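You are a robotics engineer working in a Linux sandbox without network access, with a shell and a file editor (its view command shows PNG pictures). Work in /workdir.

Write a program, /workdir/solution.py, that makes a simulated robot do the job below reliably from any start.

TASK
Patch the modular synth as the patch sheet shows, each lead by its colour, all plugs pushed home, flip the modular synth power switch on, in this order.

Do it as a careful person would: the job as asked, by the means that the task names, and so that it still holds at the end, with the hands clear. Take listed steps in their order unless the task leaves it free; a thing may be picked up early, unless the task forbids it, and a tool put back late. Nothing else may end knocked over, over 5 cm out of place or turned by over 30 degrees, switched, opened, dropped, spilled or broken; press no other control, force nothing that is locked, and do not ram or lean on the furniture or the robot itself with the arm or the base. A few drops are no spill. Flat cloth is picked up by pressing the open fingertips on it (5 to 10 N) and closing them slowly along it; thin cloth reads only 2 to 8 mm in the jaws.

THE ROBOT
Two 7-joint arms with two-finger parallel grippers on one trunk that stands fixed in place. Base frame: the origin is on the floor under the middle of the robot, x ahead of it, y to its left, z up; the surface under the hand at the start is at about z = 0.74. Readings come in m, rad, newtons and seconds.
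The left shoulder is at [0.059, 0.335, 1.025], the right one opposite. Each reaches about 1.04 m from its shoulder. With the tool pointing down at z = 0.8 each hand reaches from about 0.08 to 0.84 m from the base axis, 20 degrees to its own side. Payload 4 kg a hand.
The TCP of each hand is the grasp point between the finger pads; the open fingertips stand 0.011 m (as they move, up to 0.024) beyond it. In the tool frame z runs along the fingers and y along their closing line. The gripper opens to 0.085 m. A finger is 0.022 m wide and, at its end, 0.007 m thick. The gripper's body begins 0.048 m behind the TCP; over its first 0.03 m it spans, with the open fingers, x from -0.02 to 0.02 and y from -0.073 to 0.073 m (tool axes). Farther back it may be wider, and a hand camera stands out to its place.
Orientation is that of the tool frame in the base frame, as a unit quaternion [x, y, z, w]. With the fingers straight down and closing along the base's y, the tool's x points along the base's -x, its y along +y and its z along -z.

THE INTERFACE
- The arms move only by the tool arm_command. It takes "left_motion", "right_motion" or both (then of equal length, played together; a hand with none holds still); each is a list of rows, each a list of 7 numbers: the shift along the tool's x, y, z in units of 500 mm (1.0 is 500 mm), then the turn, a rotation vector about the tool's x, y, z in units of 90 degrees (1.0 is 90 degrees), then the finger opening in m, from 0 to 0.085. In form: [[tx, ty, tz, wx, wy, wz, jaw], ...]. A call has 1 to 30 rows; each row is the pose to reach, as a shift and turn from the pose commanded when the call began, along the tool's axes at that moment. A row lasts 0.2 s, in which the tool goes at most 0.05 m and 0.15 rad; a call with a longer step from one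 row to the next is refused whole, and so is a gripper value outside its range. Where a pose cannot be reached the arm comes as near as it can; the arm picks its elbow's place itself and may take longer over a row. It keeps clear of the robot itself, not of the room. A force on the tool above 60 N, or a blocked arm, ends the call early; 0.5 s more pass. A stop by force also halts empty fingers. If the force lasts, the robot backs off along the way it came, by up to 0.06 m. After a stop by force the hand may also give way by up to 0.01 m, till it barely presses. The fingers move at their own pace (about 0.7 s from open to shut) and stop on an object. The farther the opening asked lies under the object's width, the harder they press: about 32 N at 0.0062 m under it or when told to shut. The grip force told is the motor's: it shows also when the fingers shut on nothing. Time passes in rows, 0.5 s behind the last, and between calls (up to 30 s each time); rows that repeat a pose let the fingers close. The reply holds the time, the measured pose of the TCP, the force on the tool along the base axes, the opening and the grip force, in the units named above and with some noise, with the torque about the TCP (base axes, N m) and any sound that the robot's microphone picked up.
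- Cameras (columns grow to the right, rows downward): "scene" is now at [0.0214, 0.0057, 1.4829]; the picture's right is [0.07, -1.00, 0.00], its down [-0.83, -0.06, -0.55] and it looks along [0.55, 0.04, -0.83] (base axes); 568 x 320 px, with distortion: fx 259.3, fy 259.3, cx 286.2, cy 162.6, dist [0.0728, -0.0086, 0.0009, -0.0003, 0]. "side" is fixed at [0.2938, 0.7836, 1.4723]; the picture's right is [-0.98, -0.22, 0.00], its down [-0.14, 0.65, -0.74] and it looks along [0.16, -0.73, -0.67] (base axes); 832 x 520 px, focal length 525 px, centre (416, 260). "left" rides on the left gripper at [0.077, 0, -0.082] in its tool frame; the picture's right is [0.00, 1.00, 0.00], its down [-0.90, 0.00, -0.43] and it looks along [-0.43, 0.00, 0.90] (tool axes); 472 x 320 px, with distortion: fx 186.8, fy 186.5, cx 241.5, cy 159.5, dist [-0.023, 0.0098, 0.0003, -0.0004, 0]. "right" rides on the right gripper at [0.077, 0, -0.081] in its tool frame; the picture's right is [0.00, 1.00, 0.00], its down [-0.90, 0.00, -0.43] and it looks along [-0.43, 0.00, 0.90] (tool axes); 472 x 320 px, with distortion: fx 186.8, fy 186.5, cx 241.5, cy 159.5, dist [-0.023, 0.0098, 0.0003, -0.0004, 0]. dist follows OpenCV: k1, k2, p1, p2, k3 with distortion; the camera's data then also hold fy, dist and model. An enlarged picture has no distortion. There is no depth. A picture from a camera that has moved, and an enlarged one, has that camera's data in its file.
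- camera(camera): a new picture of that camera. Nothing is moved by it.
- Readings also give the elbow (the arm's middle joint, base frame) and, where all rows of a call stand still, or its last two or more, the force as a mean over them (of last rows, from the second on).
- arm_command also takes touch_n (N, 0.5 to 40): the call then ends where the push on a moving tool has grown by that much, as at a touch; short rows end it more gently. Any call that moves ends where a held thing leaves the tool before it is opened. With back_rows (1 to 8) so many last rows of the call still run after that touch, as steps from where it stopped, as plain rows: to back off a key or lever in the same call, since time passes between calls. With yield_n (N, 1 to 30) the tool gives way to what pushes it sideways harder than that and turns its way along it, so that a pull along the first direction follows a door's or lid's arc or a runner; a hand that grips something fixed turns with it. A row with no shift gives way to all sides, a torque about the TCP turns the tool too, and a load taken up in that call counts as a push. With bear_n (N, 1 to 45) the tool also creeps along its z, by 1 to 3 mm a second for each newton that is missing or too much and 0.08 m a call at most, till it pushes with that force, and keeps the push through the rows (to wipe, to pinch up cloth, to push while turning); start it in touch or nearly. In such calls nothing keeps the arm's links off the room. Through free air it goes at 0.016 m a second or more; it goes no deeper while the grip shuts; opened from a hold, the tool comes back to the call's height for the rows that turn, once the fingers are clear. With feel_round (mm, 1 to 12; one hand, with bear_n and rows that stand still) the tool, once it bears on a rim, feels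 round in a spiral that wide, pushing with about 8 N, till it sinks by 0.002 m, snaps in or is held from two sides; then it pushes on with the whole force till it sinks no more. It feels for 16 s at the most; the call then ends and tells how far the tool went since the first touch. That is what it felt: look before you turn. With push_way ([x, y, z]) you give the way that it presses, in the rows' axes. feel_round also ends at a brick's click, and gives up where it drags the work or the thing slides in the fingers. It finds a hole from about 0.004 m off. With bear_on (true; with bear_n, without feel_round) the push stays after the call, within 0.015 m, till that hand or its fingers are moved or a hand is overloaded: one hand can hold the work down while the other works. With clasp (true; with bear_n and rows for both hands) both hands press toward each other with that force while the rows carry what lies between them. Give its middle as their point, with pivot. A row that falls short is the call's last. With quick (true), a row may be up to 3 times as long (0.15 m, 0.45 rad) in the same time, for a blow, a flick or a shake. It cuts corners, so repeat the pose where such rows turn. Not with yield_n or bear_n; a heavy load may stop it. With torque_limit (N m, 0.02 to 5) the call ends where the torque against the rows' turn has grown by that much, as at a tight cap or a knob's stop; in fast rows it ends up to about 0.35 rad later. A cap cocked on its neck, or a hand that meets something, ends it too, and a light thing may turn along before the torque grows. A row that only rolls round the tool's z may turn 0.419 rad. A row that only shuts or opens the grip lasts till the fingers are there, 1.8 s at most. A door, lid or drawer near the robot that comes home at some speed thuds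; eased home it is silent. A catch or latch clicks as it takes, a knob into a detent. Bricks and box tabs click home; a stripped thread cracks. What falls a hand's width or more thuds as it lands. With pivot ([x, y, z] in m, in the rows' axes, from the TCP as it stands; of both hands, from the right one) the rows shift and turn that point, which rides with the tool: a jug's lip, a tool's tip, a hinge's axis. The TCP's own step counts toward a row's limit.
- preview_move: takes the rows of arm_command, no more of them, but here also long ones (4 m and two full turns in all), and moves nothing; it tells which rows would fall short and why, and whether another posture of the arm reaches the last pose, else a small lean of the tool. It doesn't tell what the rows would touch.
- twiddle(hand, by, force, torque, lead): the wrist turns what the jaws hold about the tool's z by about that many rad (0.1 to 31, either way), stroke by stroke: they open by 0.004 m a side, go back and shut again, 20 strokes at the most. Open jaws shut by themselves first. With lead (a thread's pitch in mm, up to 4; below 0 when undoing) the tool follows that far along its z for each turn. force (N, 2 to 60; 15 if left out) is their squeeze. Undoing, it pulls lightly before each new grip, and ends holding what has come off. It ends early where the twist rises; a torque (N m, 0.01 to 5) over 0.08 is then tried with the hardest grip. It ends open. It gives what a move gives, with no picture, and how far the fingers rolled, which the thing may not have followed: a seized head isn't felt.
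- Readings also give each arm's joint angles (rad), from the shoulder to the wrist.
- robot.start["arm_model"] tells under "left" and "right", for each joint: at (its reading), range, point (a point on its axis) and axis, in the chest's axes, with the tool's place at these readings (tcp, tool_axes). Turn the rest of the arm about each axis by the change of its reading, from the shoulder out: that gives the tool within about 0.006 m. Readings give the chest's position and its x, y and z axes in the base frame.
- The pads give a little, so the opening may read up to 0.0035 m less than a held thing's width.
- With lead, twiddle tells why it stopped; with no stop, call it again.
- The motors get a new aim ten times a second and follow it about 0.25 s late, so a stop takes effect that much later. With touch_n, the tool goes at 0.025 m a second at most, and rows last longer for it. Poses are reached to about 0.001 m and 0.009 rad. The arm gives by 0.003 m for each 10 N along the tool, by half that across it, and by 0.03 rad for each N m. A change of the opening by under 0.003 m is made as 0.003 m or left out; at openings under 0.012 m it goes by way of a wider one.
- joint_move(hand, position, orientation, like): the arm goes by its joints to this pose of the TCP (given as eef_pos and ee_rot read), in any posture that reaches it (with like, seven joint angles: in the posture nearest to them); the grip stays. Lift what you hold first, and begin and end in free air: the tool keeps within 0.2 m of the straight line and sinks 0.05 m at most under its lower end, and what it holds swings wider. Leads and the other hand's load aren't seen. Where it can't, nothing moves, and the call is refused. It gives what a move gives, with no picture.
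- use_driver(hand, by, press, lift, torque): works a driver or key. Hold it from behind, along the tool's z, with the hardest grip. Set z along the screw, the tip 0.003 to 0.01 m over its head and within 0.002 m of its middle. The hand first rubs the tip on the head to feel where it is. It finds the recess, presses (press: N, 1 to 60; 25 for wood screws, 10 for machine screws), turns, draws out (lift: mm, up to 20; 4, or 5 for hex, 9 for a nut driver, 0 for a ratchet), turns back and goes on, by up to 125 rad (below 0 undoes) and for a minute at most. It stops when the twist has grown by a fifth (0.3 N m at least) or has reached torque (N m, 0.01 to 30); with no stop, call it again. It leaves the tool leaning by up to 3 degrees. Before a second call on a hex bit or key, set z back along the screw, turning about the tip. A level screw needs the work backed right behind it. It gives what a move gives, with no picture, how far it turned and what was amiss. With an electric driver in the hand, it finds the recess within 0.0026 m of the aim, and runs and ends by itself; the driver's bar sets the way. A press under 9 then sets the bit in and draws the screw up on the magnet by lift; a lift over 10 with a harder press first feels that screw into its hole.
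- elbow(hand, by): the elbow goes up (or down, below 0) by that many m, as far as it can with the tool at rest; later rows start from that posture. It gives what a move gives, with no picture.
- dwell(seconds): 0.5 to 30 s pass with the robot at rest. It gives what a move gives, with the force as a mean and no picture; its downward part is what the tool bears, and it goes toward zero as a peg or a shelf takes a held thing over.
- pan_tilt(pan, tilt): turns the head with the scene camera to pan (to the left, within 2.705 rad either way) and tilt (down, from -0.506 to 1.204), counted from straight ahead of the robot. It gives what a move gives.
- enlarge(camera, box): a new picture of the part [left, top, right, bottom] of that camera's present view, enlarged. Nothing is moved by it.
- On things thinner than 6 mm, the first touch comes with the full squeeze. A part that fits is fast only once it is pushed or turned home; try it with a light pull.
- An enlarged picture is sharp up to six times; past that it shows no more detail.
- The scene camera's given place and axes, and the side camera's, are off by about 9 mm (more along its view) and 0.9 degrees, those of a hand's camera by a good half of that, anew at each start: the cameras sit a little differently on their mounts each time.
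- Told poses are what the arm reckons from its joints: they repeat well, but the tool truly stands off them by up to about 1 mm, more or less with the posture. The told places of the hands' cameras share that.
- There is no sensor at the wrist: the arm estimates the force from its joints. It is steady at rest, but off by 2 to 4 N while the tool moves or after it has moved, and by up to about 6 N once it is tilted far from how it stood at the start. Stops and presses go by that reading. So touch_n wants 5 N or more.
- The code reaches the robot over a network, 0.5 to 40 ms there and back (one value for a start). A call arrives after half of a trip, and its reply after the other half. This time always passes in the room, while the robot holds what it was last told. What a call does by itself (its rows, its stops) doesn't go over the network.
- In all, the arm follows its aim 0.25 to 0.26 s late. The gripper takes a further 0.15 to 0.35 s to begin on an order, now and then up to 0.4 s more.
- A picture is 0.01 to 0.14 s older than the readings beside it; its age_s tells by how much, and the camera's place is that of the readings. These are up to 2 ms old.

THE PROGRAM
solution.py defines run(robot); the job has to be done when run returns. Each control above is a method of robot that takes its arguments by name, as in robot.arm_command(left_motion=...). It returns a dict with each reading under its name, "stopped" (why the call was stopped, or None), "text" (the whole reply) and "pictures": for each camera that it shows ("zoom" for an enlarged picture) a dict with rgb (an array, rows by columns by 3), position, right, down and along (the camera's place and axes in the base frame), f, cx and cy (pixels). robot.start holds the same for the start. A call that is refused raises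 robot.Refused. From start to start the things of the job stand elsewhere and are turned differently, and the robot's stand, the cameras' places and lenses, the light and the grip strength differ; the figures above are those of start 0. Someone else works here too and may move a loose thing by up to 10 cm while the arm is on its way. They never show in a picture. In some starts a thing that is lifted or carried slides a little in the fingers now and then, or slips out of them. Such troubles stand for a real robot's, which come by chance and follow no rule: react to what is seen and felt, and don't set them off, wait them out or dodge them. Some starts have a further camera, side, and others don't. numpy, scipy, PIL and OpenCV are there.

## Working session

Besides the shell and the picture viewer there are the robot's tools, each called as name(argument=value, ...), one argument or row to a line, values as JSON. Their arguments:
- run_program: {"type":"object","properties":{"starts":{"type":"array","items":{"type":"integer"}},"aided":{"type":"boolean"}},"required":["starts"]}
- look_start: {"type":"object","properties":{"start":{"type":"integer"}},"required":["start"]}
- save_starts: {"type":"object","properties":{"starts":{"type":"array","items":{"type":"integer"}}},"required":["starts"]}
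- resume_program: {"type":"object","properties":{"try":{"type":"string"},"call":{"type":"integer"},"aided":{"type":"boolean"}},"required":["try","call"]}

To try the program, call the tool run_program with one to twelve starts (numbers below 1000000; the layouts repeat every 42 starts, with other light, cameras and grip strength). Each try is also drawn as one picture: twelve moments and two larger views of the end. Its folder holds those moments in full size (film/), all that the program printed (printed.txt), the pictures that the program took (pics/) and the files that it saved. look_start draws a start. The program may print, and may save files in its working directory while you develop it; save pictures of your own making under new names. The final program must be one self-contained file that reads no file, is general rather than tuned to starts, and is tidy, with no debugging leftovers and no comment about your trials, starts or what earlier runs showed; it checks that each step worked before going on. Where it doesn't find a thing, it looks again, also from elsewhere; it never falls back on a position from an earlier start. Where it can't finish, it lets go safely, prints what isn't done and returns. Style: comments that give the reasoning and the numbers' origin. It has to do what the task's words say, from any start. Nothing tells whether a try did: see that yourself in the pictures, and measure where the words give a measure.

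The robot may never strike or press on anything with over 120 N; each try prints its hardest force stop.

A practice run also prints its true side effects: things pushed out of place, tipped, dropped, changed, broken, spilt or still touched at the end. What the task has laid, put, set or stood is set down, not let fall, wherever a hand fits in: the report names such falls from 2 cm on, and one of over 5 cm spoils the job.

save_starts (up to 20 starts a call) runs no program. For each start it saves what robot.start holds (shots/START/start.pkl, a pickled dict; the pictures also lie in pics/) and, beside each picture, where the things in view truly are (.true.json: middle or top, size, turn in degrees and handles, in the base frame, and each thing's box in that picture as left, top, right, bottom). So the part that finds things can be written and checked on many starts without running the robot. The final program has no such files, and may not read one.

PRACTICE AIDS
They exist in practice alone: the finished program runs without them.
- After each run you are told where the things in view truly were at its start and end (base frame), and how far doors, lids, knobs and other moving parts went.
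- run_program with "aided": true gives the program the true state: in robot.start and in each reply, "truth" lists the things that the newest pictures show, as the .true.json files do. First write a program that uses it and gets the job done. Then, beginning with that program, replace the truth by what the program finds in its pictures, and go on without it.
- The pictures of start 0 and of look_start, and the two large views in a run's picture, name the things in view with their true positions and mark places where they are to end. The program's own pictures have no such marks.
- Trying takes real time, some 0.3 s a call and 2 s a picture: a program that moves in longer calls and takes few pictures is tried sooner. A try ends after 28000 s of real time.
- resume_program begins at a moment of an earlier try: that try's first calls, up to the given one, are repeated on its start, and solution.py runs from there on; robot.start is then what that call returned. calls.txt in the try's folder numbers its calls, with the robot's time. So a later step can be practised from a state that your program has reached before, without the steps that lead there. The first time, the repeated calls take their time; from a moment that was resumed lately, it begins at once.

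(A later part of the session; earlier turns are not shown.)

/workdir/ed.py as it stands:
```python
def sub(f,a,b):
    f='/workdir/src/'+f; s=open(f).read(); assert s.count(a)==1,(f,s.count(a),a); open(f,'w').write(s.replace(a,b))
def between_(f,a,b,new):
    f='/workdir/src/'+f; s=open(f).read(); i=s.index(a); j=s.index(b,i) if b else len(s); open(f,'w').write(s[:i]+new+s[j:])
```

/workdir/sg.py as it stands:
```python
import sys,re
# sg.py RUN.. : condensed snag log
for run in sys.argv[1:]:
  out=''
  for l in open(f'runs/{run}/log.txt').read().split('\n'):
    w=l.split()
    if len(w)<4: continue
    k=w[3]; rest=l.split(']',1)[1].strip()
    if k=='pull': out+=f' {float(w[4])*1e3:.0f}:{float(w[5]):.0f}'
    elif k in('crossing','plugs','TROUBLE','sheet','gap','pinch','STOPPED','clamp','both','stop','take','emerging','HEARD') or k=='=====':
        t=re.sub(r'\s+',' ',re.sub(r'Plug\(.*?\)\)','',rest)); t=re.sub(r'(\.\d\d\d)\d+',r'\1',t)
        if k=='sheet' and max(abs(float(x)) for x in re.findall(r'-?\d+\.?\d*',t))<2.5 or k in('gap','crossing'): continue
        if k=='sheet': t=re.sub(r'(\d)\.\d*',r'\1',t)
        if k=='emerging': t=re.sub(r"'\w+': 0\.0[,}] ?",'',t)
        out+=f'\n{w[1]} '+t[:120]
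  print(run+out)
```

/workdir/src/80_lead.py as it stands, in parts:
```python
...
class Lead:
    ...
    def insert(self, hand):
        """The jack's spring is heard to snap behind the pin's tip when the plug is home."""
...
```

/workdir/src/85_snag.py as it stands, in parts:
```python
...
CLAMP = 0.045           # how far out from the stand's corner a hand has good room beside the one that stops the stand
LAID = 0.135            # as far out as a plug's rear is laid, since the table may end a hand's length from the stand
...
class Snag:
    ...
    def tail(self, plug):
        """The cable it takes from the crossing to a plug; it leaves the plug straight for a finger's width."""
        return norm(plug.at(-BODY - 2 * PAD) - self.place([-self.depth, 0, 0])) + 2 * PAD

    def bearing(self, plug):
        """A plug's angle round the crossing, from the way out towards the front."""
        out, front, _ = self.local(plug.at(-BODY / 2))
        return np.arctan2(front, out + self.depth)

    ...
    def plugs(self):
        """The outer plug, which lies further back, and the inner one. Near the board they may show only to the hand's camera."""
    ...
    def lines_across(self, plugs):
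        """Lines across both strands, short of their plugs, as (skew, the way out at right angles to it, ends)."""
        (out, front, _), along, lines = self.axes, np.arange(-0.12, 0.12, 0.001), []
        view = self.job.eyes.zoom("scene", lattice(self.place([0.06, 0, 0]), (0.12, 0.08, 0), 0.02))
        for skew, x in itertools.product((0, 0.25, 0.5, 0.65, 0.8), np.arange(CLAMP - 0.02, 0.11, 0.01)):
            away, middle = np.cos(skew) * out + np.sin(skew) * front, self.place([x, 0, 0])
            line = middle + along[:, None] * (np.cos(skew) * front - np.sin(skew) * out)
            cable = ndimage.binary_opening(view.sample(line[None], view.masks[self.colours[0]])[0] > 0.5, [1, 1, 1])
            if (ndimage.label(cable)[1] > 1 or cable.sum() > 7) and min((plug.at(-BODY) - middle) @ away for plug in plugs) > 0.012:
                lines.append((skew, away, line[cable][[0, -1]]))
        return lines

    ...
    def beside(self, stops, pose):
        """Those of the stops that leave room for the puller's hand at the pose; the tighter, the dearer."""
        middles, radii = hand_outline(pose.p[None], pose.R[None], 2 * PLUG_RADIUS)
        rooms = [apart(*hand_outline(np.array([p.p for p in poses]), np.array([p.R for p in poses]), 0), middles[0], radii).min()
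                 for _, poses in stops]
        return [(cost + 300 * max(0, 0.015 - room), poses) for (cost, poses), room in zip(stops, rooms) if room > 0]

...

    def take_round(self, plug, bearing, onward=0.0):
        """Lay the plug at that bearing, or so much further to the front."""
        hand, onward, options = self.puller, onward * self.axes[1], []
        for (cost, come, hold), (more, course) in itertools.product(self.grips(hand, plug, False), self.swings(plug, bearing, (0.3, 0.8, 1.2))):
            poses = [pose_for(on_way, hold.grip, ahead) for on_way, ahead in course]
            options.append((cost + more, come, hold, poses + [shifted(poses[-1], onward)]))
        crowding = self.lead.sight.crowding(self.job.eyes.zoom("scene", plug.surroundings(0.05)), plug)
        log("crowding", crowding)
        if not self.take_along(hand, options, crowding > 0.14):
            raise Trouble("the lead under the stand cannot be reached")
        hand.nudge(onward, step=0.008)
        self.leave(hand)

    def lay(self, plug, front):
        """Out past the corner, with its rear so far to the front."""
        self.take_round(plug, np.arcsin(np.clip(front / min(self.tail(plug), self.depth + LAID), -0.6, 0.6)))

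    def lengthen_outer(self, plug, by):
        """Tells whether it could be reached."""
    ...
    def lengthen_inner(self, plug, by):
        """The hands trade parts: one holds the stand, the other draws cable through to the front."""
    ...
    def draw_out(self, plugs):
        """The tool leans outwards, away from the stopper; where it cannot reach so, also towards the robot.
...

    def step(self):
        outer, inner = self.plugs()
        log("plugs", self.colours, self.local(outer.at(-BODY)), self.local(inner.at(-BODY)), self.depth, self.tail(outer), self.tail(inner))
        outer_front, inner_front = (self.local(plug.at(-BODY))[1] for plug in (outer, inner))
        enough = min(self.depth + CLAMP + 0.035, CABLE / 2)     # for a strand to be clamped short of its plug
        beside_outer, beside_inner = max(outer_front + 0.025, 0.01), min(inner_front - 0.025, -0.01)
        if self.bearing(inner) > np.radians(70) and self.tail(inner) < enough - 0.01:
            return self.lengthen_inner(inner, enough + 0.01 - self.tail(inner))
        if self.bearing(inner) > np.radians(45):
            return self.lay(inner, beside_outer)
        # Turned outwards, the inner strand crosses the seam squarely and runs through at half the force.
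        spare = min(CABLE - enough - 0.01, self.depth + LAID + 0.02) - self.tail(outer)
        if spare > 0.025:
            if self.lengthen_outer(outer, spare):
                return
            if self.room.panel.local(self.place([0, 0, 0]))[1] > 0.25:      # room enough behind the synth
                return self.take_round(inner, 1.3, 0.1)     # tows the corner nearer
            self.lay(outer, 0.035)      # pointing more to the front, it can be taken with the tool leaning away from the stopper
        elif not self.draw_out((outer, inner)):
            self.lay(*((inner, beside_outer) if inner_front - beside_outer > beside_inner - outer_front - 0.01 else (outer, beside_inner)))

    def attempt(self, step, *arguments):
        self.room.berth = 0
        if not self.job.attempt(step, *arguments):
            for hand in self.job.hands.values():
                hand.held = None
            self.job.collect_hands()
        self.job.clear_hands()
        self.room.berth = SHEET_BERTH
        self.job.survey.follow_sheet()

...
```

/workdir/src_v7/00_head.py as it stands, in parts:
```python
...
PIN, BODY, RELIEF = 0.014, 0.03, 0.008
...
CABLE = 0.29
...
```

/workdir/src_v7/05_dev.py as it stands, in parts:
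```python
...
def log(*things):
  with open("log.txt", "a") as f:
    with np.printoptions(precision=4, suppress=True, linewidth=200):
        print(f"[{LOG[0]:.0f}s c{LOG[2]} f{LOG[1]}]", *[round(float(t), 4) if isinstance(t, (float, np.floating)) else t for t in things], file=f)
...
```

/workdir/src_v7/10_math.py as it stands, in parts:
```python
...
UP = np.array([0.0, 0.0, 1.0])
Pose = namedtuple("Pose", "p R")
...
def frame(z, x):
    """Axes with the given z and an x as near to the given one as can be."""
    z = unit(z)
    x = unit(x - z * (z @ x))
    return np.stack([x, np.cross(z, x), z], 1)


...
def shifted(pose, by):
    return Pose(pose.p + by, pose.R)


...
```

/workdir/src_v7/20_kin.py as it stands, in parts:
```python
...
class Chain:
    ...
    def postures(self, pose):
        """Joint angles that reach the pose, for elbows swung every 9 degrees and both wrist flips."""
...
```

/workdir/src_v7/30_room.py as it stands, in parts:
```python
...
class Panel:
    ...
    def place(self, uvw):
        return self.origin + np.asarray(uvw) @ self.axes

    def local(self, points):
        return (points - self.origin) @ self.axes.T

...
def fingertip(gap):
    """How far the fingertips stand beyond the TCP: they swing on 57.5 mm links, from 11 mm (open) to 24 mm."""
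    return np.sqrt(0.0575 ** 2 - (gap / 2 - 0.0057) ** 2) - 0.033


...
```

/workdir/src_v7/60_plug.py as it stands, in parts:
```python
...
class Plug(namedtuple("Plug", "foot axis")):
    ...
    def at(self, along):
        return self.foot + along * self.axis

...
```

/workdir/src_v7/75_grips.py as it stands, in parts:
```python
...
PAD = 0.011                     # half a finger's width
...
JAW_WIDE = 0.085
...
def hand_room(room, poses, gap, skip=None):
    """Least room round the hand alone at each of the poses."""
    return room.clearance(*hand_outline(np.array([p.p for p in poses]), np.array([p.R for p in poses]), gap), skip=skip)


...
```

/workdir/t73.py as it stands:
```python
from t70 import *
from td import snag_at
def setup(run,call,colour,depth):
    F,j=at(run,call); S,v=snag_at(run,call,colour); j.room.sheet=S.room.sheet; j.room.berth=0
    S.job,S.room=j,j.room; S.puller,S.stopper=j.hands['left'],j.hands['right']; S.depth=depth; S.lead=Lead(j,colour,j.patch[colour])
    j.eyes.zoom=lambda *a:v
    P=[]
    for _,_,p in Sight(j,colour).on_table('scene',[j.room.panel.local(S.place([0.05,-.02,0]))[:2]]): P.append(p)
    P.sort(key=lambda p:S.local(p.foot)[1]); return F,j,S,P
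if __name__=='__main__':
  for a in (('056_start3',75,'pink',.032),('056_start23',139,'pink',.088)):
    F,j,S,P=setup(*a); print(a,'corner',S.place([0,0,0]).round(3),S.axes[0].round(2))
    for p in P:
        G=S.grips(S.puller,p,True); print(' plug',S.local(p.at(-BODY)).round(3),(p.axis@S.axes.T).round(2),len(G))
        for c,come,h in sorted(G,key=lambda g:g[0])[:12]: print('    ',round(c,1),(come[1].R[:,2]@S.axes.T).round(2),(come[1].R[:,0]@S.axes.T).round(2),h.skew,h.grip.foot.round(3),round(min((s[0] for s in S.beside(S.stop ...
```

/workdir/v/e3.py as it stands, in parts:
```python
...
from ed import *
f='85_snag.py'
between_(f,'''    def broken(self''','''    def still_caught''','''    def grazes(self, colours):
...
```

```bash
cd /workdir && export OMP_NUM_THREADS=1; cat > t78.py <<'EOF'
from t73 import *
F,j,S,P=setup('056_start23',139,'pink',.088); hand=S.puller; out,front,_=S.axes
stops=S.stops(); print(S.place([0,0,0]).round(3),S.axes[:2].round(2),j.room.panel.local(S.place([0,0,0])).round(3)); print('stops',[(round(float(c),1),(p[-1].R[:,2]@S.axes.T).round(2).tolist()) for c,p in stops])
for x in (.02,.025,.03,.035,.04,.045):
  for skew in (0,.25,.5):
    r=[]
    for lean,side in itertools.product((.7,.9,1.05),(1,-1)):
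        away=np.cos(skew)*out+np.sin(skew)*front
        axes=frame(-np.cos(lean)*UP-np.sin(lean)*away,side*UP); pose=Pose(S.place([x,-.004,-.002])-axes@[-side*PAD,0,fingertip(JAW_WIDE)],axes)
        b=min((s[0] for s in S.beside(stops,pose)),default=99)
        r.append(f'{b:.0f}/{len(hand.chain.postures(pose))}/{hand_room(j.room,[shifted(pose,.008*UP)],JAW_WIDE,"sheet")[0]*1e3:.0f}')
    print(x,skew,r)
EOF
python t78.py; grep -n "def hand_outline" -A22 src/30_room.py; grep -n "def fingertip" -A6 src/*.py
```

```text
[0.724 0.158 0.742] [[-0.2   0.98 -0.  ]
 [-0.98 -0.2   0.  ]] [-0.123  0.205 -0.059]
stops [(0.3, [0.0, -0.71, -0.71]), (0.3, [0.0, -0.82, -0.57]), (0.3, [0.0, -0.57, -0.82]), (2.8, [0.18, -0.68, -0.71]), (2.8, [0.21, -0.79, -0.57]), (2.8, [0.15, -0.55, -0.82]), (5.3, [0.35, -0.61, -0.71]), (5.3, [0.41, -0.71, -0.57]), (5.3, [0.29, -0.5, -0.82]), (5.3, [0.45, -0.78, -0.42])]
0.02 0 ['99/72/18', '99/72/18', '99/62/21', '99/62/0', '99/56/13', '99/56/-20']
0.02 0.25 ['99/76/26', '99/76/26', '99/72/16', '99/72/0', '99/66/13', '99/66/-20']
0.02 0.5 ['99/68/27', '99/68/26', '99/66/10', '99/66/0', '99/63/0', '99/63/-20']
0.025 0 ['99/72/23', '99/72/23', '99/62/26', '99/62/0', '99/56/13', '99/56/-20']
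0.025 0.25 ['99/76/25', '99/76/25', '99/72/17', '99/72/0', '99/66/13', '99/66/-20']
0.025 0.5 ['99/67/25', '99/67/25', '99/68/9', '99/68/0', '99/64/-1', '99/64/-20']
0.03 0 ['99/70/27', '99/70/26', '99/62/25', '99/62/0', '99/55/13', '99/56/-20']
0.03 0.25 ['99/76/24', '99/76/24', '99/72/17', '99/72/0', '99/66/13', '99/66/-20']
0.03 0.5 ['99/68/24', '99/68/24', '99/68/8', '99/68/0', '99/64/-2', '99/64/-20']
0.035 0 ['99/70/26', '99/70/26', '99/62/24', '99/62/0', '4/56/13', '4/56/-20']
0.035 0.25 ['99/74/22', '99/74/22', '99/70/17', '99/70/0', '10/66/13', '10/66/-20']
0.035 0.5 ['99/68/23', '99/68/23', '10/68/7', '10/68/0', '7/64/-0', '10/64/-20']
0.04 0 ['99/70/25', '99/70/25', '4/62/24', '5/62/0', '4/56/13', '4/56/-20']
0.04 0.25 ['10/74/21', '10/74/21', '7/70/17', '7/70/0', '4/64/13', '7/64/-20']
0.04 0.5 ['99/68/22', '99/68/22', '9/66/7', '9/66/0', '6/64/3', '6/64/-20']
0.045 0 ['7/70/24', '6/70/24', '4/60/25', '4/60/0', '3/56/13', '3/56/-20']
0.045 0.25 ['9/74/20', '9/74/20', '4/70/17', '6/70/0', '3/64/13', '4/64/-20']
0.045 0.5 ['99/68/21', '10/68/21', '6/66/8', '7/66/0', '5/66/6', '5/67/-20']
52:def hand_outline(p, rot, gap):
53-    balls = hand_balls(gap)
54-    return p[:, None] + balls[:, :3] @ rot.transpose(0, 2, 1), balls[:, 3]
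55-
56-
57-def arm_outline(chain, q, gap):
58-    """Middles and radii of balls round hand, forearm and upper arm, for each row of q."""
59-    p, rot, joints, _ = chain.forward(q)
60-    middles, radii = hand_outline(p, rot, gap)
61-    share = np.linspace(0, 1, 7)[:-1, None]
62-    links = [joints[:, a, None] * (1 - share) + joints[:, b, None] * share for a, b in ((5, 3), (3, 1))]
63-    return np.concatenate([middles, *links], 1), np.r_[radii, np.full(12, 0.058)]
64-
65-
66-class Room:
67-    """What the arms must keep off."""
68-
69-    def __init__(self):
70-        self.panel = None
71-        self.sheet = None       # (middle of the lower edge, axes: along it, up its face, out of its face)
72-        self.plugged = {}       # jack -> colour
73-        self.dangling = None    # the tip of a plug that hangs from a hand
74-        self.berth = SHEET_BERTH
src/30_room.py:32:def fingertip(gap):
src/30_room.py-33-    """How far the fingertips stand beyond the TCP: they swing on 57.5 mm links, from 11 mm (open) to 24 mm."""
src/30_room.py-34-    return np.sqrt(0.0575 ** 2 - (gap / 2 - 0.0057) ** 2) - 0.033
src/30_room.py-35-
src/30_room.py-36-
src/30_room.py-37-FINGER_BALLS = 10
src/30_room.py-38-
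```

```bash
cd /workdir && cat > v/e4.py <<'EOF'
import sys; sys.path.insert(0,'/workdir')
from ed import *
f='85_snag.py'
sub(f,'''    def take_round(self, plug, bearing, onward=0.0):
        """Lay the plug at that bearing, or so much further to the front."""
        hand, onward, options = self.puller, onward * self.axes[1], []
''','''    def take_round(self, plug, bearing, onward):
        """Lay the plug at that bearing, and so much further on."""
        hand, onward, options = self.puller, onward * np.array([np.cos(bearing), np.sin(bearing), 0]) @ self.axes, []
''')
sub(f,'''        """Out past the corner, with its rear so far to the front."""
        self.take_round(plug, np.arcsin(np.clip(front / min(self.tail(plug), self.depth + LAID), -0.6, 0.6)))
''','''        """Out past the corner, with its rear so far to the front; a strand that has little to spare is drawn taut."""
        length = min(self.tail(plug), self.depth + LAID)
        self.take_round(plug, np.arcsin(np.clip(front / length, -0.6, 0.6)), 0.016 * (length < self.depth + CLAMP + 0.03))
''')
sub(f,'''np.arange(CLAMP - 0.02, 0.11, 0.01)):''','''np.r_[CLAMP - 0.01, CLAMP - 0.005, CLAMP:0.11:0.01]):''')
sub(f,'''for plug in plugs) > 0.012:''','''for plug in plugs) > 0.011:''')
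between_(f,'''    def step(self):''','''    def attempt(self''','''    def step(self):
        outer, inner = self.plugs()
        log("plugs", self.colours, self.local(outer.at(-BODY)), self.local(inner.at(-BODY)), self.depth, self.tail(outer), self.tail(inner))
        (outer_out, outer_front, _), (inner_out, inner_front, _) = (self.local(plug.at(-BODY)) for plug in (outer, inner))
        enough = min(self.depth + CLAMP + 0.035, CABLE / 2)     # for a strand to be clamped short of its plug
        spare = min(CABLE - enough - 0.01, self.depth + LAID + 0.02) - self.tail(outer)
        beside_outer, beside_inner = max(outer_front + 0.025, 0.01), min(inner_front - 0.025, -0.01)
        if self.bearing(inner) > np.radians(70) and self.tail(inner) < enough - 0.01:
            self.lengthen_inner(inner, enough + 0.01 - self.tail(inner))
        elif self.bearing(inner) > np.radians(45):
            self.lay(inner, beside_outer)       # so it crosses the seam squarely, and runs through at half the force
        elif spare > 0.025:
            if self.lengthen_outer(outer, spare):
                return
            if self.room.panel.local(self.place([0, 0, 0]))[1] > 0.25:      # room enough behind the synth
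                self.take_round(inner, 1.3, 0.1)    # tows the corner nearer
            else:
                self.lay(outer, 0.035)      # so it can be taken with the tool leaning away from the stopper
        elif not self.draw_out((outer, inner)):
            inner_amiss = inner_front - beside_outer + 2 * max(0, CLAMP + 0.015 - inner_out)
            outer_amiss = beside_inner - outer_front + 2 * max(0, CLAMP + 0.015 - outer_out)
            self.lay(*((inner, beside_outer) if inner_amiss > outer_amiss - 0.005 else (outer, beside_inner)))

''')
EOF
python v/e4.py && ./build.sh n0.py && export OMP_NUM_THREADS=1 && python t66.py 23 38 8 19 2>&1 | cut -c1-120 | tail -50
```

```text
   plugs ['pink'] [ 0.04  -0.059  0.004] [0.064 0.01  0.004] 0.086 0.14 0.15
   take left 6.185 (array([0.016, 0.   , 0.017]), array([ 0.91,  0.  , -0.42])) [-0. -0. -1.] -0.3 0.029 [ 0.264 -0.399 
   plugs ['pink'] [ 0.061 -0.015  0.004] [0.056 0.01  0.004] 0.086 0.148 0.142
   take left 0.598 (array([0.016, 0.   , 0.017]), array([ 0.91,  0.  , -0.42])) [ 0. -0. -1.] 0 0.022 [ 0.067 -0.417 -0.
   plugs ['pink'] [ 0.053 -0.014  0.004] [0.064 0.011 0.004] 0.086 0.14 0.15
   take left 0.929 (array([0.019, 0.   , 0.02 ]), array([1., 0., 0.])) [-0. -0. -1.] 0 0.022 [ 0.  0. -1.]
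   plugs ['pink'] [ 0.061 -0.015  0.004] [0.056 0.01  0.004] 0.086 0.148 0.142
   take left 0.655 (array([0.016, 0.   , 0.017]), array([ 0.91,  0.  , -0.42])) [ 0. -0. -1.] 0 0.022 [ 0.067 -0.417 -0.
   plugs ['pink'] [ 0.053 -0.014  0.004] [0.064 0.011 0.004] 0.086 0.14 0.15
   take left 0.92 (array([0.019, 0.   , 0.02 ]), array([1., 0., 0.])) [-0. -0. -1.] 0 0.022 [ 0.  0. -1.]
   plugs ['pink'] [ 0.061 -0.015  0.004] [0.056 0.01  0.004] 0.086 0.148 0.142
   take left 0.655 (array([0.016, 0.   , 0.017]), array([ 0.91,  0.  , -0.42])) [ 0. -0. -1.] 0 0.022 [ 0.067 -0.417 -0.
   plugs ['pink'] [ 0.053 -0.014  0.004] [0.064 0.011 0.004] 0.086 0.14 0.15
   take left 0.921 (array([0.019, 0.   , 0.02 ]), array([1., 0., 0.])) [-0. -0. -1.] 0 0.022 [ 0.  0. -1.]
   plugs ['pink'] [ 0.061 -0.015  0.004] [0.056 0.01  0.004] 0.086 0.148 0.142
   take left 0.655 (array([0.016, 0.   , 0.017]), array([ 0.91,  0.  , -0.42])) [ 0. -0. -1.] 0 0.022 [ 0.067 -0.417 -0.
True False 26 s cpu 247
== 38
   plugs ['pink'] [ 0.04  -0.025  0.004] [-0.255  0.055  0.004] 0.048 0.092 0.214
   take left 3.341 (array([0.016, 0.   , 0.032]), array([0.91, 0.  , 0.42])) [ 0.  0. -1.] 0 0.022 [-0.054  0.419 -0.906
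   plugs ['pink'] [ 0.04  -0.025  0.004] [0.135 0.01  0.004] 0.048 0.092 0.183
   take left 17.567 (array([0.016, 0.   , 0.017]), array([ 0.91,  0.  , -0.42])) [-0. -0. -1.] 0 0.022 [-0.002 -0.423 -0
   stop 7.27 [ 0.856  0.299 -0.423]
   plugs ['pink'] [ 0.104 -0.009  0.004] [0.089 0.007 0.004] 0.048 0.153 0.137
   clamp 4.519 [0.064 0.004 0.014] [ 0.048 -0.642 -0.765]
   stop 3.089 [ 0.856  0.299 -0.423]
True True 6 s cpu 162
== 8
   plugs ['pink'] [ 0.15  -0.09   0.004] [-0.11   0.05   0.004] 0.015 0.188 0.107
   take left 5.309 (array([0.016, 0.   , 0.032]), array([0.91, 0.  , 0.42])) [ 0.  0. -1.] 0 0.022 [ 0.137  0.461 -0.877
   plugs ['pink'] [ 0.15  -0.09   0.004] [0.084 0.009 0.004] 0.015 0.188 0.099
   take left 2.052 (array([0.016, 0.   , 0.032]), array([0.91, 0.  , 0.42])) [-0. -0. -1.] 0 0.022 [-0.046  0.42  -0.906
   short left [ 0.0143 -0.0093  0.0371 -0.0349 -0.0898  0.0184] [ 0.3274  1.3027  0.0407  0.0349 -2.7273 -2.042   1.3351
   plugs ['pink'] [ 0.134 -0.016  0.004] [0.084 0.009 0.004] 0.015 0.15 0.099
   clamp 1.216 [0.067 0.002 0.014] [ 0.167 -0.765 -0.622]
   stop 0.214 [ 0.691  0.151 -0.707]
True True 5 s cpu 134
== 19
   plugs ['pink'] [ 0.17  -0.135  0.004] [-0.08   0.025  0.004] 0.04 0.25 0.047
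   take right 19.038 (array([0.019, 0.   , 0.02 ]), array([1., 0., 0.])) [ 0.  0. -1.] 0 0.022 [ 0.292  0.044 -0.955]
   pinch 0.008 [0. 0. 0.] [-0.155 -0.852 -0.5  ]
   plugs ['pink'] [ 0.105 -0.09   0.004] [-0.128  0.081  0.004] 0.04 0.171 0.119
   take left 5.075 (array([0.016, 0.   , 0.032]), array([0.91, 0.  , 0.42])) [ 0.  0. -1.] 0 0.022 [ 0.17   0.452 -0.876
   plugs ['pink'] [ 0.105 -0.09   0.004] [0.071 0.009 0.004] 0.04 0.171 0.111
   take left 1.959 (array([0.016, 0.   , 0.032]), array([0.91, 0.  , 0.42])) [-0. -0. -1.] 0 0.022 [-0.024  0.422 -0.906
   short left [-0.0092  0.0013  0.0126  0.0015  0.015   0.0219] [ 0.5303  1.2583  0.0298  0.0349 -2.7517 -2.042   1.1591
   plugs ['pink'] [ 0.122 -0.015  0.004] [0.071 0.009 0.004] 0.04 0.163 0.111
   clamp 1.794 [0.059 0.002 0.013] [ 0.13  -0.858 -0.498]
   stop 0.167 [ 0.699  0.106 -0.707]
True True 8 s cpu 188
```

run_program(
  starts=[3,23,38,19],
)

```text
start 3: the program ran to its end; ended at 404 s after 272 calls; force stops 0; side effects: none; picture: runs/057_start3/film.png
truly, at the start (base frame, m): yellow patch lead middle [0.353, 0.203, 0.743]; yellow plug middle [0.353, 0.377, 0.746], turned -5.0 degrees; yellow plug middle [0.352, 0.029, 0.746], turned -5.0 degrees; blue patch lead middle [0.384, -0.346, 0.743]; blue plug middle [0.357, -0.174, 0.746], turned 5.0 degrees; blue plug middle [0.411, -0.518, 0.746], turned 5.0 degrees; green patch lead middle [0.398, 0.181, 0.743]; green plug middle [0.414, 0.354, 0.746], turned -10.0 degrees; green plug middle [0.381, 0.008, 0.746], turned -9.0 degrees; red patch lead middle [0.375, -0.2, 0.743]; red plug middle [0.331, -0.032, 0.746], turned 10.0 degrees; red plug middle [0.419, -0.369, 0.746], turned 11.0 degrees; purple patch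 lead middle [0.678, 0.194, 0.743]; purple plug middle [0.736, 0.358, 0.746], turned -23.0 degrees; purple plug middle [0.621, 0.03, 0.746], turned -24.0 degrees; orange patch lead middle [0.609, -0.261, 0.743]
truly, at the end (base frame, m): yellow patch lead middle [0.353, 0.203, 0.743]; yellow plug middle [0.353, 0.377, 0.746], turned -5.0 degrees; yellow plug middle [0.352, 0.029, 0.746], turned -5.0 degrees; blue patch lead middle [0.384, -0.346, 0.743]; blue plug middle [0.357, -0.174, 0.746], turned 5.0 degrees; blue plug middle [0.411, -0.518, 0.746], turned 5.0 degrees; green patch lead middle [0.398, 0.181, 0.743]; green plug middle [0.414, 0.354, 0.746], turned -10.0 degrees; green plug middle [0.381, 0.008, 0.746], turned -9.0 degrees; red patch lead middle [0.375, -0.2, 0.743]; red plug middle [0.331, -0.032, 0.746], turned 10.0 degrees; red plug middle [0.419, -0.369, 0.746], turned 11.0 degrees; purple patch lead middle [0.678, 0.194, 0.743]; purple plug middle [0.736, 0.358, 0.746], turned -19.0 degrees; purple plug middle [0.621, 0.03, 0.746], turned -19.0 degrees; orange patch lead middle [0.609, -0.261, 0.743]
Not done: the power is not seen to be on; leads still to be patched: none. Last trouble: a plug of the lead under the stand is not to be seen.

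start 23: the program ran to its end; ended at 470 s after 282 calls; force stops 0; side effects: none; picture: runs/057_start23/film.png
truly, at the start (base frame, m): yellow patch lead middle [0.345, 0.187, 0.743]; yellow plug middle [0.354, 0.361, 0.746], turned -7.0 degrees; yellow plug middle [0.337, 0.014, 0.746], turned -7.0 degrees; blue patch lead middle [0.372, -0.314, 0.744]; blue plug middle [0.315, -0.151, 0.746], turned -78.0 degrees; blue plug middle [0.429, -0.478, 0.746], turned 14.0 degrees; green patch lead middle [0.389, 0.202, 0.743]; green plug middle [0.4, 0.376, 0.746], turned -8.0 degrees; green plug middle [0.378, 0.028, 0.746], turned -7.0 degrees; red patch lead middle [0.362, -0.242, 0.743]; red plug middle [0.36, -0.07, 0.746], turned 1.0 degrees; red plug middle [0.365, -0.414, 0.746], turned 4.0 degrees; purple patch lead middle [0.645, 0.165, 0.743]; purple plug middle [0.641, 0.338, 0.746], turned -2.0 degrees; purple plug middle [0.65, -0.01, 0.746], turned -3.0 degrees; orange patch lead middle [0.623, -0.303, 0.743]
truly, at the end (base frame, m): yellow patch lead middle [0.345, 0.187, 0.743]; yellow plug middle [0.354, 0.361, 0.746], turned -7.0 degrees; yellow plug middle [0.337, 0.014, 0.746], turned -7.0 degrees; blue patch lead middle [0.372, -0.314, 0.744]; blue plug middle [0.315, -0.151, 0.746], turned -78.0 degrees; blue plug middle [0.429, -0.478, 0.746], turned 14.0 degrees; green patch lead middle [0.389, 0.202, 0.743]; green plug middle [0.4, 0.376, 0.746], turned -8.0 degrees; green plug middle [0.378, 0.028, 0.746], turned -7.0 degrees; red patch lead middle [0.362, -0.242, 0.743]; red plug middle [0.36, -0.07, 0.746], turned 1.0 degrees; red plug middle [0.365, -0.414, 0.746], turned 4.0 degrees; purple patch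 lead middle [0.645, 0.165, 0.743]; purple plug middle [0.641, 0.338, 0.746], turned -2.0 degrees; purple plug middle [0.65, -0.01, 0.746], turned -3.0 degrees; orange patch lead middle [0.623, -0.303, 0.743]
Not done: the power is not seen to be on; leads still to be patched: none. Last trouble: None.

start 38: the program ran to its end; ended at 563 s after 435 calls; force stops 0; side effects: none; picture: runs/057_start38/film.png
truly, at the start (base frame, m): yellow patch lead middle [0.332, 0.301, 0.743]; yellow plug middle [0.368, 0.472, 0.746], turned -17.0 degrees; yellow plug middle [0.295, 0.131, 0.746], turned -17.0 degrees; blue patch lead middle [0.29, -0.216, 0.743]; blue plug middle [0.3, -0.042, 0.746], turned -8.0 degrees; blue plug middle [0.278, -0.39, 0.746], turned -8.0 degrees; green patch lead middle [0.292, 0.231, 0.743]; green plug middle [0.306, 0.404, 0.746], turned -9.0 degrees; green plug middle [0.278, 0.057, 0.746], turned -8.0 degrees; red patch lead middle [0.323, -0.102, 0.743]; red plug middle [0.329, 0.072, 0.746], turned -6.0 degrees; red plug middle [0.316, -0.276, 0.746], turned -6.0 degrees; purple patch lead middle [0.693, 0.206, 0.744]; purple plug middle [0.722, 0.376, 0.746], turned -14.0 degrees; purple plug middle [0.663, 0.034, 0.746], turned 170.0 degrees; orange patch lead middle [0.592, -0.126, 0.743]
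truly, at the end (base frame, m): yellow patch lead middle [0.332, 0.301, 0.743]; yellow plug middle [0.368, 0.472, 0.746], turned -17.0 degrees; yellow plug middle [0.295, 0.131, 0.746], turned -17.0 degrees; blue patch lead middle [0.29, -0.216, 0.743]; blue plug middle [0.3, -0.042, 0.746], turned -8.0 degrees; blue plug middle [0.278, -0.39, 0.746], turned -8.0 degrees; green patch lead middle [0.292, 0.231, 0.743]; green plug middle [0.306, 0.404, 0.746], turned -9.0 degrees; green plug middle [0.278, 0.057, 0.746], turned -8.0 degrees; red patch lead middle [0.323, -0.102, 0.743]; red plug middle [0.329, 0.072, 0.746], turned -6.0 degrees; red plug middle [0.316, -0.276, 0.746], turned -6.0 degrees; purple patch lead middle [0.77, 0.403, 0.76]; purple plug middle [0.723, 0.447, 0.747], turned 38.0 degrees; purple plug middle [0.702, 0.438, 0.746], turned -121.0 degrees; orange patch lead middle [0.592, -0.126, 0.743]
Not done: the power is not seen to be on; leads still to be patched: none. Last trouble: the stand cannot be held.

start 19: the program ran to its end; ended at 423 s after 282 calls; force stops 0; side effects: none; picture: runs/057_start19/film.png
truly, at the start (base frame, m): yellow patch lead middle [0.243, 0.12, 0.743]; yellow plug middle [0.25, 0.294, 0.746], turned -7.0 degrees; yellow plug middle [0.236, -0.053, 0.746], turned -7.0 degrees; blue patch lead middle [0.239, -0.316, 0.743]; blue plug middle [0.251, -0.142, 0.746], turned -8.0 degrees; blue plug middle [0.227, -0.489, 0.746], turned -8.0 degrees; green patch lead middle [0.276, 0.145, 0.743]; green plug middle [0.286, 0.319, 0.746], turned -8.0 degrees; green plug middle [0.264, -0.028, 0.746], turned -7.0 degrees; red patch lead middle [0.282, -0.307, 0.743]; red plug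 middle [0.282, -0.133, 0.746], turned -4.0 degrees; red plug middle [0.282, -0.481, 0.746], turned -3.0 degrees; purple patch lead middle [0.492, 0.126, 0.743]; purple plug middle [0.464, 0.297, 0.746], turned 6.0 degrees; purple plug middle [0.522, -0.046, 0.746], turned 5.0 degrees; orange patch lead middle [0.602, -0.277, 0.743]
truly, at the end (base frame, m): yellow patch lead middle [0.243, 0.12, 0.743]; yellow plug middle [0.25, 0.294, 0.746], turned -7.0 degrees; yellow plug middle [0.236, -0.053, 0.746], turned -7.0 degrees; blue patch lead middle [0.239, -0.316, 0.743]; blue plug middle [0.251, -0.142, 0.746], turned -8.0 degrees; blue plug middle [0.227, -0.489, 0.746], turned -8.0 degrees; green patch lead middle [0.276, 0.145, 0.743]; green plug middle [0.286, 0.319, 0.746], turned -8.0 degrees; green plug middle [0.264, -0.028, 0.746], turned -7.0 degrees; red patch lead middle [0.282, -0.307, 0.743]; red plug middle [0.282, -0.133, 0.746], turned -4.0 degrees; red plug middle [0.282, -0.481, 0.746], turned -3.0 degrees; purple patch lead middle [0.492, 0.126, 0.743]; purple plug middle [0.464, 0.297, 0.746], turned 6.0 degrees; purple plug middle [0.522, -0.046, 0.746], turned 5.0 degrees; orange patch lead middle [0.579, -0.284, 0.743]
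Not done: the power is not seen to be on; leads still to be patched: none. Last trouble: None.
```

```bash
cd /workdir && export OMP_NUM_THREADS=1; python sg.py 057_start{3,23,38,19} | cut -c1-200 | grep -v "HEARD\|=====\|emerging" | head -120
```

```text
057_start3
c47 plugs ['pink'] [ 0.032 -0.035 0.002] [-0.259 0.046 0.002] 0.035 0.077 0.229
c48 take left 9.591 [ 0. 0. -1.] -0.3 0.028 [ 0.404 0.716 -0.568]
c75 plugs ['pink'] [ 0.028 -0.041 0.002] [0.123 0.020 0.002] 0.033 0.075 0.162
c76 take left 2.594 [-0.000 -0.000 -1. ] 0 0.022 [-0.102 0.133 -0.985]
c101 sheet [-12 -0 0] 2
c111 TROUBLE a plug of the lead under the stand is not to be seen
c131 TROUBLE a plug of the lead under the stand is not to be seen
c151 TROUBLE a plug of the lead under the stand is not to be seen
c171 TROUBLE a plug of the lead under the stand is not to be seen
c191 TROUBLE a plug of the lead under the stand is not to be seen
c211 TROUBLE a plug of the lead under the stand is not to be seen
c231 TROUBLE a plug of the lead under the stand is not to be seen
c253 TROUBLE a plug of the lead under the stand is not to be seen
057_start23
c47 plugs ['pink'] [ 0.116 -0.079 0.002] [-0.162 0.038 0.002] 0.087 0.218 0.085
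c47 take right 17.468 [ 0.287 -0.070 -0.955] 0 0.022 [ 0.294 0.026 -0.955]
c66 sheet [ 4 4 -0] -1
c72 pinch 0.005 [-1.9 0.9 -0.3] [ 0.099 -0.948 -0.299] 2:9 3:15 5:21 13:23 22:24 30:27 39:27 48:31 54:28 62:30 71:30 75:33 78:32
c103 sheet [21 -9 0] 8
c106 plugs ['pink'] [ 0.028 -0.090 0.002] [-0.211 0.095 0.002] 0.084 0.144 0.159
c107 take left 8.820 [ 0.000 0.000 -1. ] -0.3 0.028 [ 0.353 0.509 -0.784]
c137 plugs ['pink'] [ 0.028 -0.089 0.002] [ 0.058 -0.007 0.002] 0.08 0.142 0.143
c140 take left 7.400 [-0. -0.000 -1. ] -0.55 0.034 [ 0.263 -0.364 -0.893]
c165 sheet [ 2 11 -0] -1
c167 plugs ['pink'] [ 0.050 -0.032 0.002] [0.054 0.012 0.002] 0.082 0.137 0.139
c169 clamp 6.429 [ 0.039 -0.012 0.013] [ 0.162 -0.852 -0.497]
c182 both 0.003 [-0.8 0.4 3.5]
c186 stop 4.525 [ 0.804 0.153 -0.573] 6:6 7:11 12:15 13:21 17:24 20:30 23:29 26:30 29:31 32:31 34:31 38:31 41:31 44:31 48:32 51:32 54:33 57:32 60:32 64:31 67:32 70:32 74:32 78:33 80:32 84:32 87:32 90:
c240 sheet [ 29 -84 0] 0
c263 pinch 0.003 [-2.1 1.7 0.9] [ 0.090 -0.949 -0.299]
c275 sheet [-36 78 -0] -0
057_start38
c48 plugs ['purple'] [ 0.036 -0.021 0.002] [-0.257 0.055 0.002] 0.047 0.086 0.217
c49 take left 3.315 [ 0.000 0.000 -1. ] 0 0.022 [-0. 0. -1.]
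c77 plugs ['purple'] [ 0.035 -0.019 0.002] [0.121 0.025 0.002] 0.046 0.083 0.173
c77 take left 19.611 [-0. -0.000 -1. ] 0 0.022 [-0.002 -0.422 -0.906]
c95 stop 8.887 [ 0.749 0.510 -0.422] 6:6 10:9 17:13 30:11 32:17 36:22 50:21 52:25 71:20 86:19
c134 sheet [-3 21 -0] -7
c136 plugs ['purple'] [0.093 0.025 0.002] [0.031 0.102 0.002] 0.047 0.142 0.134
c137 take left 1.032 [ 0. -0. -1.] 0 0.022 [-0. 0. -1.]
c163 plugs ['purple'] [0.091 0.026 0.002] [0.063 0.067 0.002] 0.046 0.14 0.131
c165 clamp 11.164 [0.062 0.046 0.013] [ 0.338 -0.706 -0.621]
c178 both 0.006 [-4.2 1.7 5.2]
c182 stop 5.800 [ 0.808 0.410 -0.422] 11:3 20:6 27:10 31:13 59:4 71:6 83:5 94:6 106:7 120:5
c212 sheet [12 97 -0] -8
c226 sheet [ 1 -6 0] 0
c228 TROUBLE the stand cannot be held
c244 TROUBLE a plug of the lead under the stand is not to be seen
c257 TROUBLE the stand cannot be held
c273 TROUBLE a plug of the lead under the stand is not to be seen
c288 TROUBLE the stand cannot be held
c304 TROUBLE a plug of the lead under the stand is not to be seen
c318 TROUBLE the stand cannot be held
c334 TROUBLE a plug of the lead under the stand is not to be seen
c349 TROUBLE the stand cannot be held
c366 TROUBLE a plug of the lead under the stand is not to be seen
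c380 TROUBLE the stand cannot be held
c397 TROUBLE a plug of the lead under the stand is not to be seen
c412 TROUBLE the stand cannot be held
c422 TROUBLE the stand cannot be held
057_start19
c46 plugs ['pink'] [ 0.168 -0.120 0.002] [-0.092 0.037 0.002] 0.041 0.241 0.063
c46 take right 11.099 [-0.000 -0.000 -1. ] 0 0.022 [ 0.292 0.043 -0.955]
c69 pinch 0.003 [ 0.9 -2. 4.4] [-0.166 -0.849 -0.501 ] 2:8 6:14 13:14 20:17 29:16 39:20 49:21 58:24 69:21 77:26
c98 sheet [ -1 -10 0 ] 1
c101 plugs ['pink'] [ 0.095 -0.113 0.002] [-0.139 0.077 0.002] 0.019 0.160 0.143
c102 take left 8.217 [ 0. 0.000 -1. ] -0.3 0.028 [ 0.169 0.455 -0.874]
c131 plugs ['pink'] [ 0.099 -0.108 0.002] [0.115 0.002 0.002] 0.015 0.157 0.131
c133 clamp 8.004 [ 0.039 -0.020 0.013] [ 0.141 -0.855 -0.497]
c146 both 0.006 [-0.7 -3.1 -1.6]
c150 sheet [-0 -3 -0] 0
c150 stop 3.176 [ 0.892 0.156 -0.422] 1:5 3:12 4:18 8:23 13:28 21:26 79:5
c178 sheet [-7 -4 0] -1
c193 sheet [ 3 -28 -0] 3
c196 plugs ['pink'] [ 0.130 -0.062 0.002] [ 0.114 -0.048 0.002] 0.015 0.158 0.140
c198 clamp 0.953 [ 0.086 -0.043 0.013] [ 0.160 -0.766 -0.621]
c210 both 0.003 [-0.3 -1.2 0.2]
c214 stop 0.163 [ 0.561 0.117 -0.819] 12:2 21:3 24:7 24:15 26:22 28:25 30:28 95:-1
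c243 sheet [ 6 -32 -0] -1
c265 pinch 0.003 [-1.4 -2.7 0.5] [-0.128 -0.857 -0.498]
c275 sheet [-3 78 0] -2
```

```bash
cd /workdir && export OMP_NUM_THREADS=1; cat cp.py | head -20; sed -n '/c75 /,/c111 /p' runs/057_start3/log.txt | cut -c1-160 | head -20; sed -n '/c163 /,/c228 /p' runs/057_start38/log.txt | cut -c1-160; grep -E "^ *(9[0-9]|10[0-9])\b" runs/057_start3/calls.txt | cut -c1-120; ls runs/057_start38/pics | grep -v json | awk -F_ '$1>=160 && $1<=215' | tr '\n' ' '
```

```text
from dev import *
# cp.py RUN cols c1 c2 ...: montage of the pictures taken at these calls (a-b = range)
C=calls_of(sys.argv[1]); cols=int(sys.argv[2]); W=1680//cols
cs=[]
for a in sys.argv[3:]:
    if '-' in a:
        x,y=map(int,a.split('-')); cs+=[c for c in C if x<=c<=y]
    else: cs.append(int(a))
ims=[]
for c in cs:
    im=cv2.resize(cv2.imread(C[c]),(W,W*5//8),interpolation=cv2.INTER_AREA); cv2.putText(im,str(c),(5,20),0,0.7,(0,0,255),2); ims.append(im)
tile(ims,cols,'v/a.png'); print(cs)
[125s c75 f0] plugs ['pink'] [ 0.0283 -0.0415  0.0028] [0.123  0.0203 0.0028] 0.033 0.0752 0.1625
[125s c76 f0] crowding 0.016
[125s c76 f0] take left 2.5948 Plug(foot=array([0.0163, 0.    , 0.0321]), axis=array([0.9063, 0.    , 0.4226])) [-0.0001 -0.0001 -1.    ] 0 0.022 [-0.1027  0.13
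[135s c81 f0] lying [(0.865590482096748, array([-0.0048,  0.0033,  0.    ]), array([0.6288, 0.7775, 0.0006]), [38])]
[137s c83 f0] lying [(0.8257020461928087, array([-0.0002, -0.0003,  0.    ]), array([0.6287, 0.7776, 0.0006]), [35])]
[139s c85 f0] touch [ 0.     -0.0004 -0.0016] True [1.9 1.8 1.5]
[141s c87 f0] gap 0.0117 30.0
[163s c101 f0] sheet [-12.4868  -0.7388   0.0011] 2.5718
[163s c102 f0] crossing ['pink'] 0.03
[179s c111 f0] TROUBLE a plug of the lead under the stand is not to be seen
[245s c163 f0] plugs ['purple'] [0.091  0.0262 0.0027] [0.063  0.0672 0.0027] 0.046 0.14 0.1315
[248s c165 f0] clamp 11.164 [0.062  0.0461 0.0136] [ 0.3381 -0.7066 -0.6216]
[273s c178 f0] both 0.0067 [-4.2  1.7  5.2]
[275s c182 f0] sheet [-0.1128  0.0827  0.053 ] -0.0013
[275s c182 f0] stop 5.8002 [ 0.8081  0.4104 -0.4226]
[291s c190 f0] pull 0.0114 2.8 0.0067 [ 0.4403  1.1252 -0.6   ]
[292s c191 f0] pull 0.0204 5.6 0.0067 [ 2.3268  1.4269 -1.4   ]
[294s c192 f0] pull 0.0266 10.2 0.0067 [ 4.7234  1.5556 -0.4   ]
[296s c193 f0] pull 0.0311 13.2 0.0067 [10.0801  0.6416 -0.9   ]
[297s c194 f0] pull 0.0586 4.3 0.0022 [-0.8471  0.8558 -0.7   ]
[299s c195 f0] pull 0.0708 5.8 0.0022 [-0.642   0.7667 -0.8   ]
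[300s c196 f0] pull 0.0831 5.4 0.0022 [-0.4638  1.1768 -0.4   ]
[302s c197 f0] pull 0.0942 6.2 0.0022 [-0.2694  1.2874  0.1   ]
[303s c198 f0] pull 0.1058 7.1 0.0022 [-0.2212  0.3887 -0.1   ]
[305s c199 f0] pull 0.1196 5.1 0.0022 [-0.0375  0.699  -0.2   ]
[318s c212 f0] sheet [12.8952 97.0121 -0.1104] -8.7655
[318s c213 f0] crossing ['purple'] 0.034
[341s c226 f0] sheet [ 1.448  -6.2904  0.0078] 0.059
[341s c228 f0] sheet [ 0.0199 -0.0032 -0.0006] -0.002
90 145.8 s arm_command
91 147.2 s arm_command
92 148.6 s arm_command
93 151.8 s arm_command
94 153.3 s arm_command
95 154.4 s arm_command
96 156.7 s joint_move
97 158.2 s arm_command
98 162.0 s joint_move
99 163.1 s arm_command
100 163.2 s camera
101 163.4 s enlarge
102 163.5 s enlarge
103 163.6 s enlarge
104 164.7 s enlarge
105 169.0 s joint_move
106 172.3 s joint_move
107 172.3 s enlarge
108 174.9 s joint_move
109 177.5 s joint_move
160_zoom.png 161_zoom.png 162_zoom.png 165_zoom.png 167_zoom.png 187_scene.png 188_zoom.png 189_zoom.png 190_zoom.png 191_zoom.png 198_left.png 208_left.png 210_scene.png 211_zoom.png 
```

```bash
cd /workdir && export OMP_NUM_THREADS=1; python cp.py 057_start3 3 100-104 && cp v/a.png v/b.png; python cp.py 057_start38 3 160-213
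```

```text
[100, 101, 102, 103, 104]
[160, 161, 162, 163, 164, 170, 179, 181, 182, 200, 201, 202, 211, 212, 213]
```

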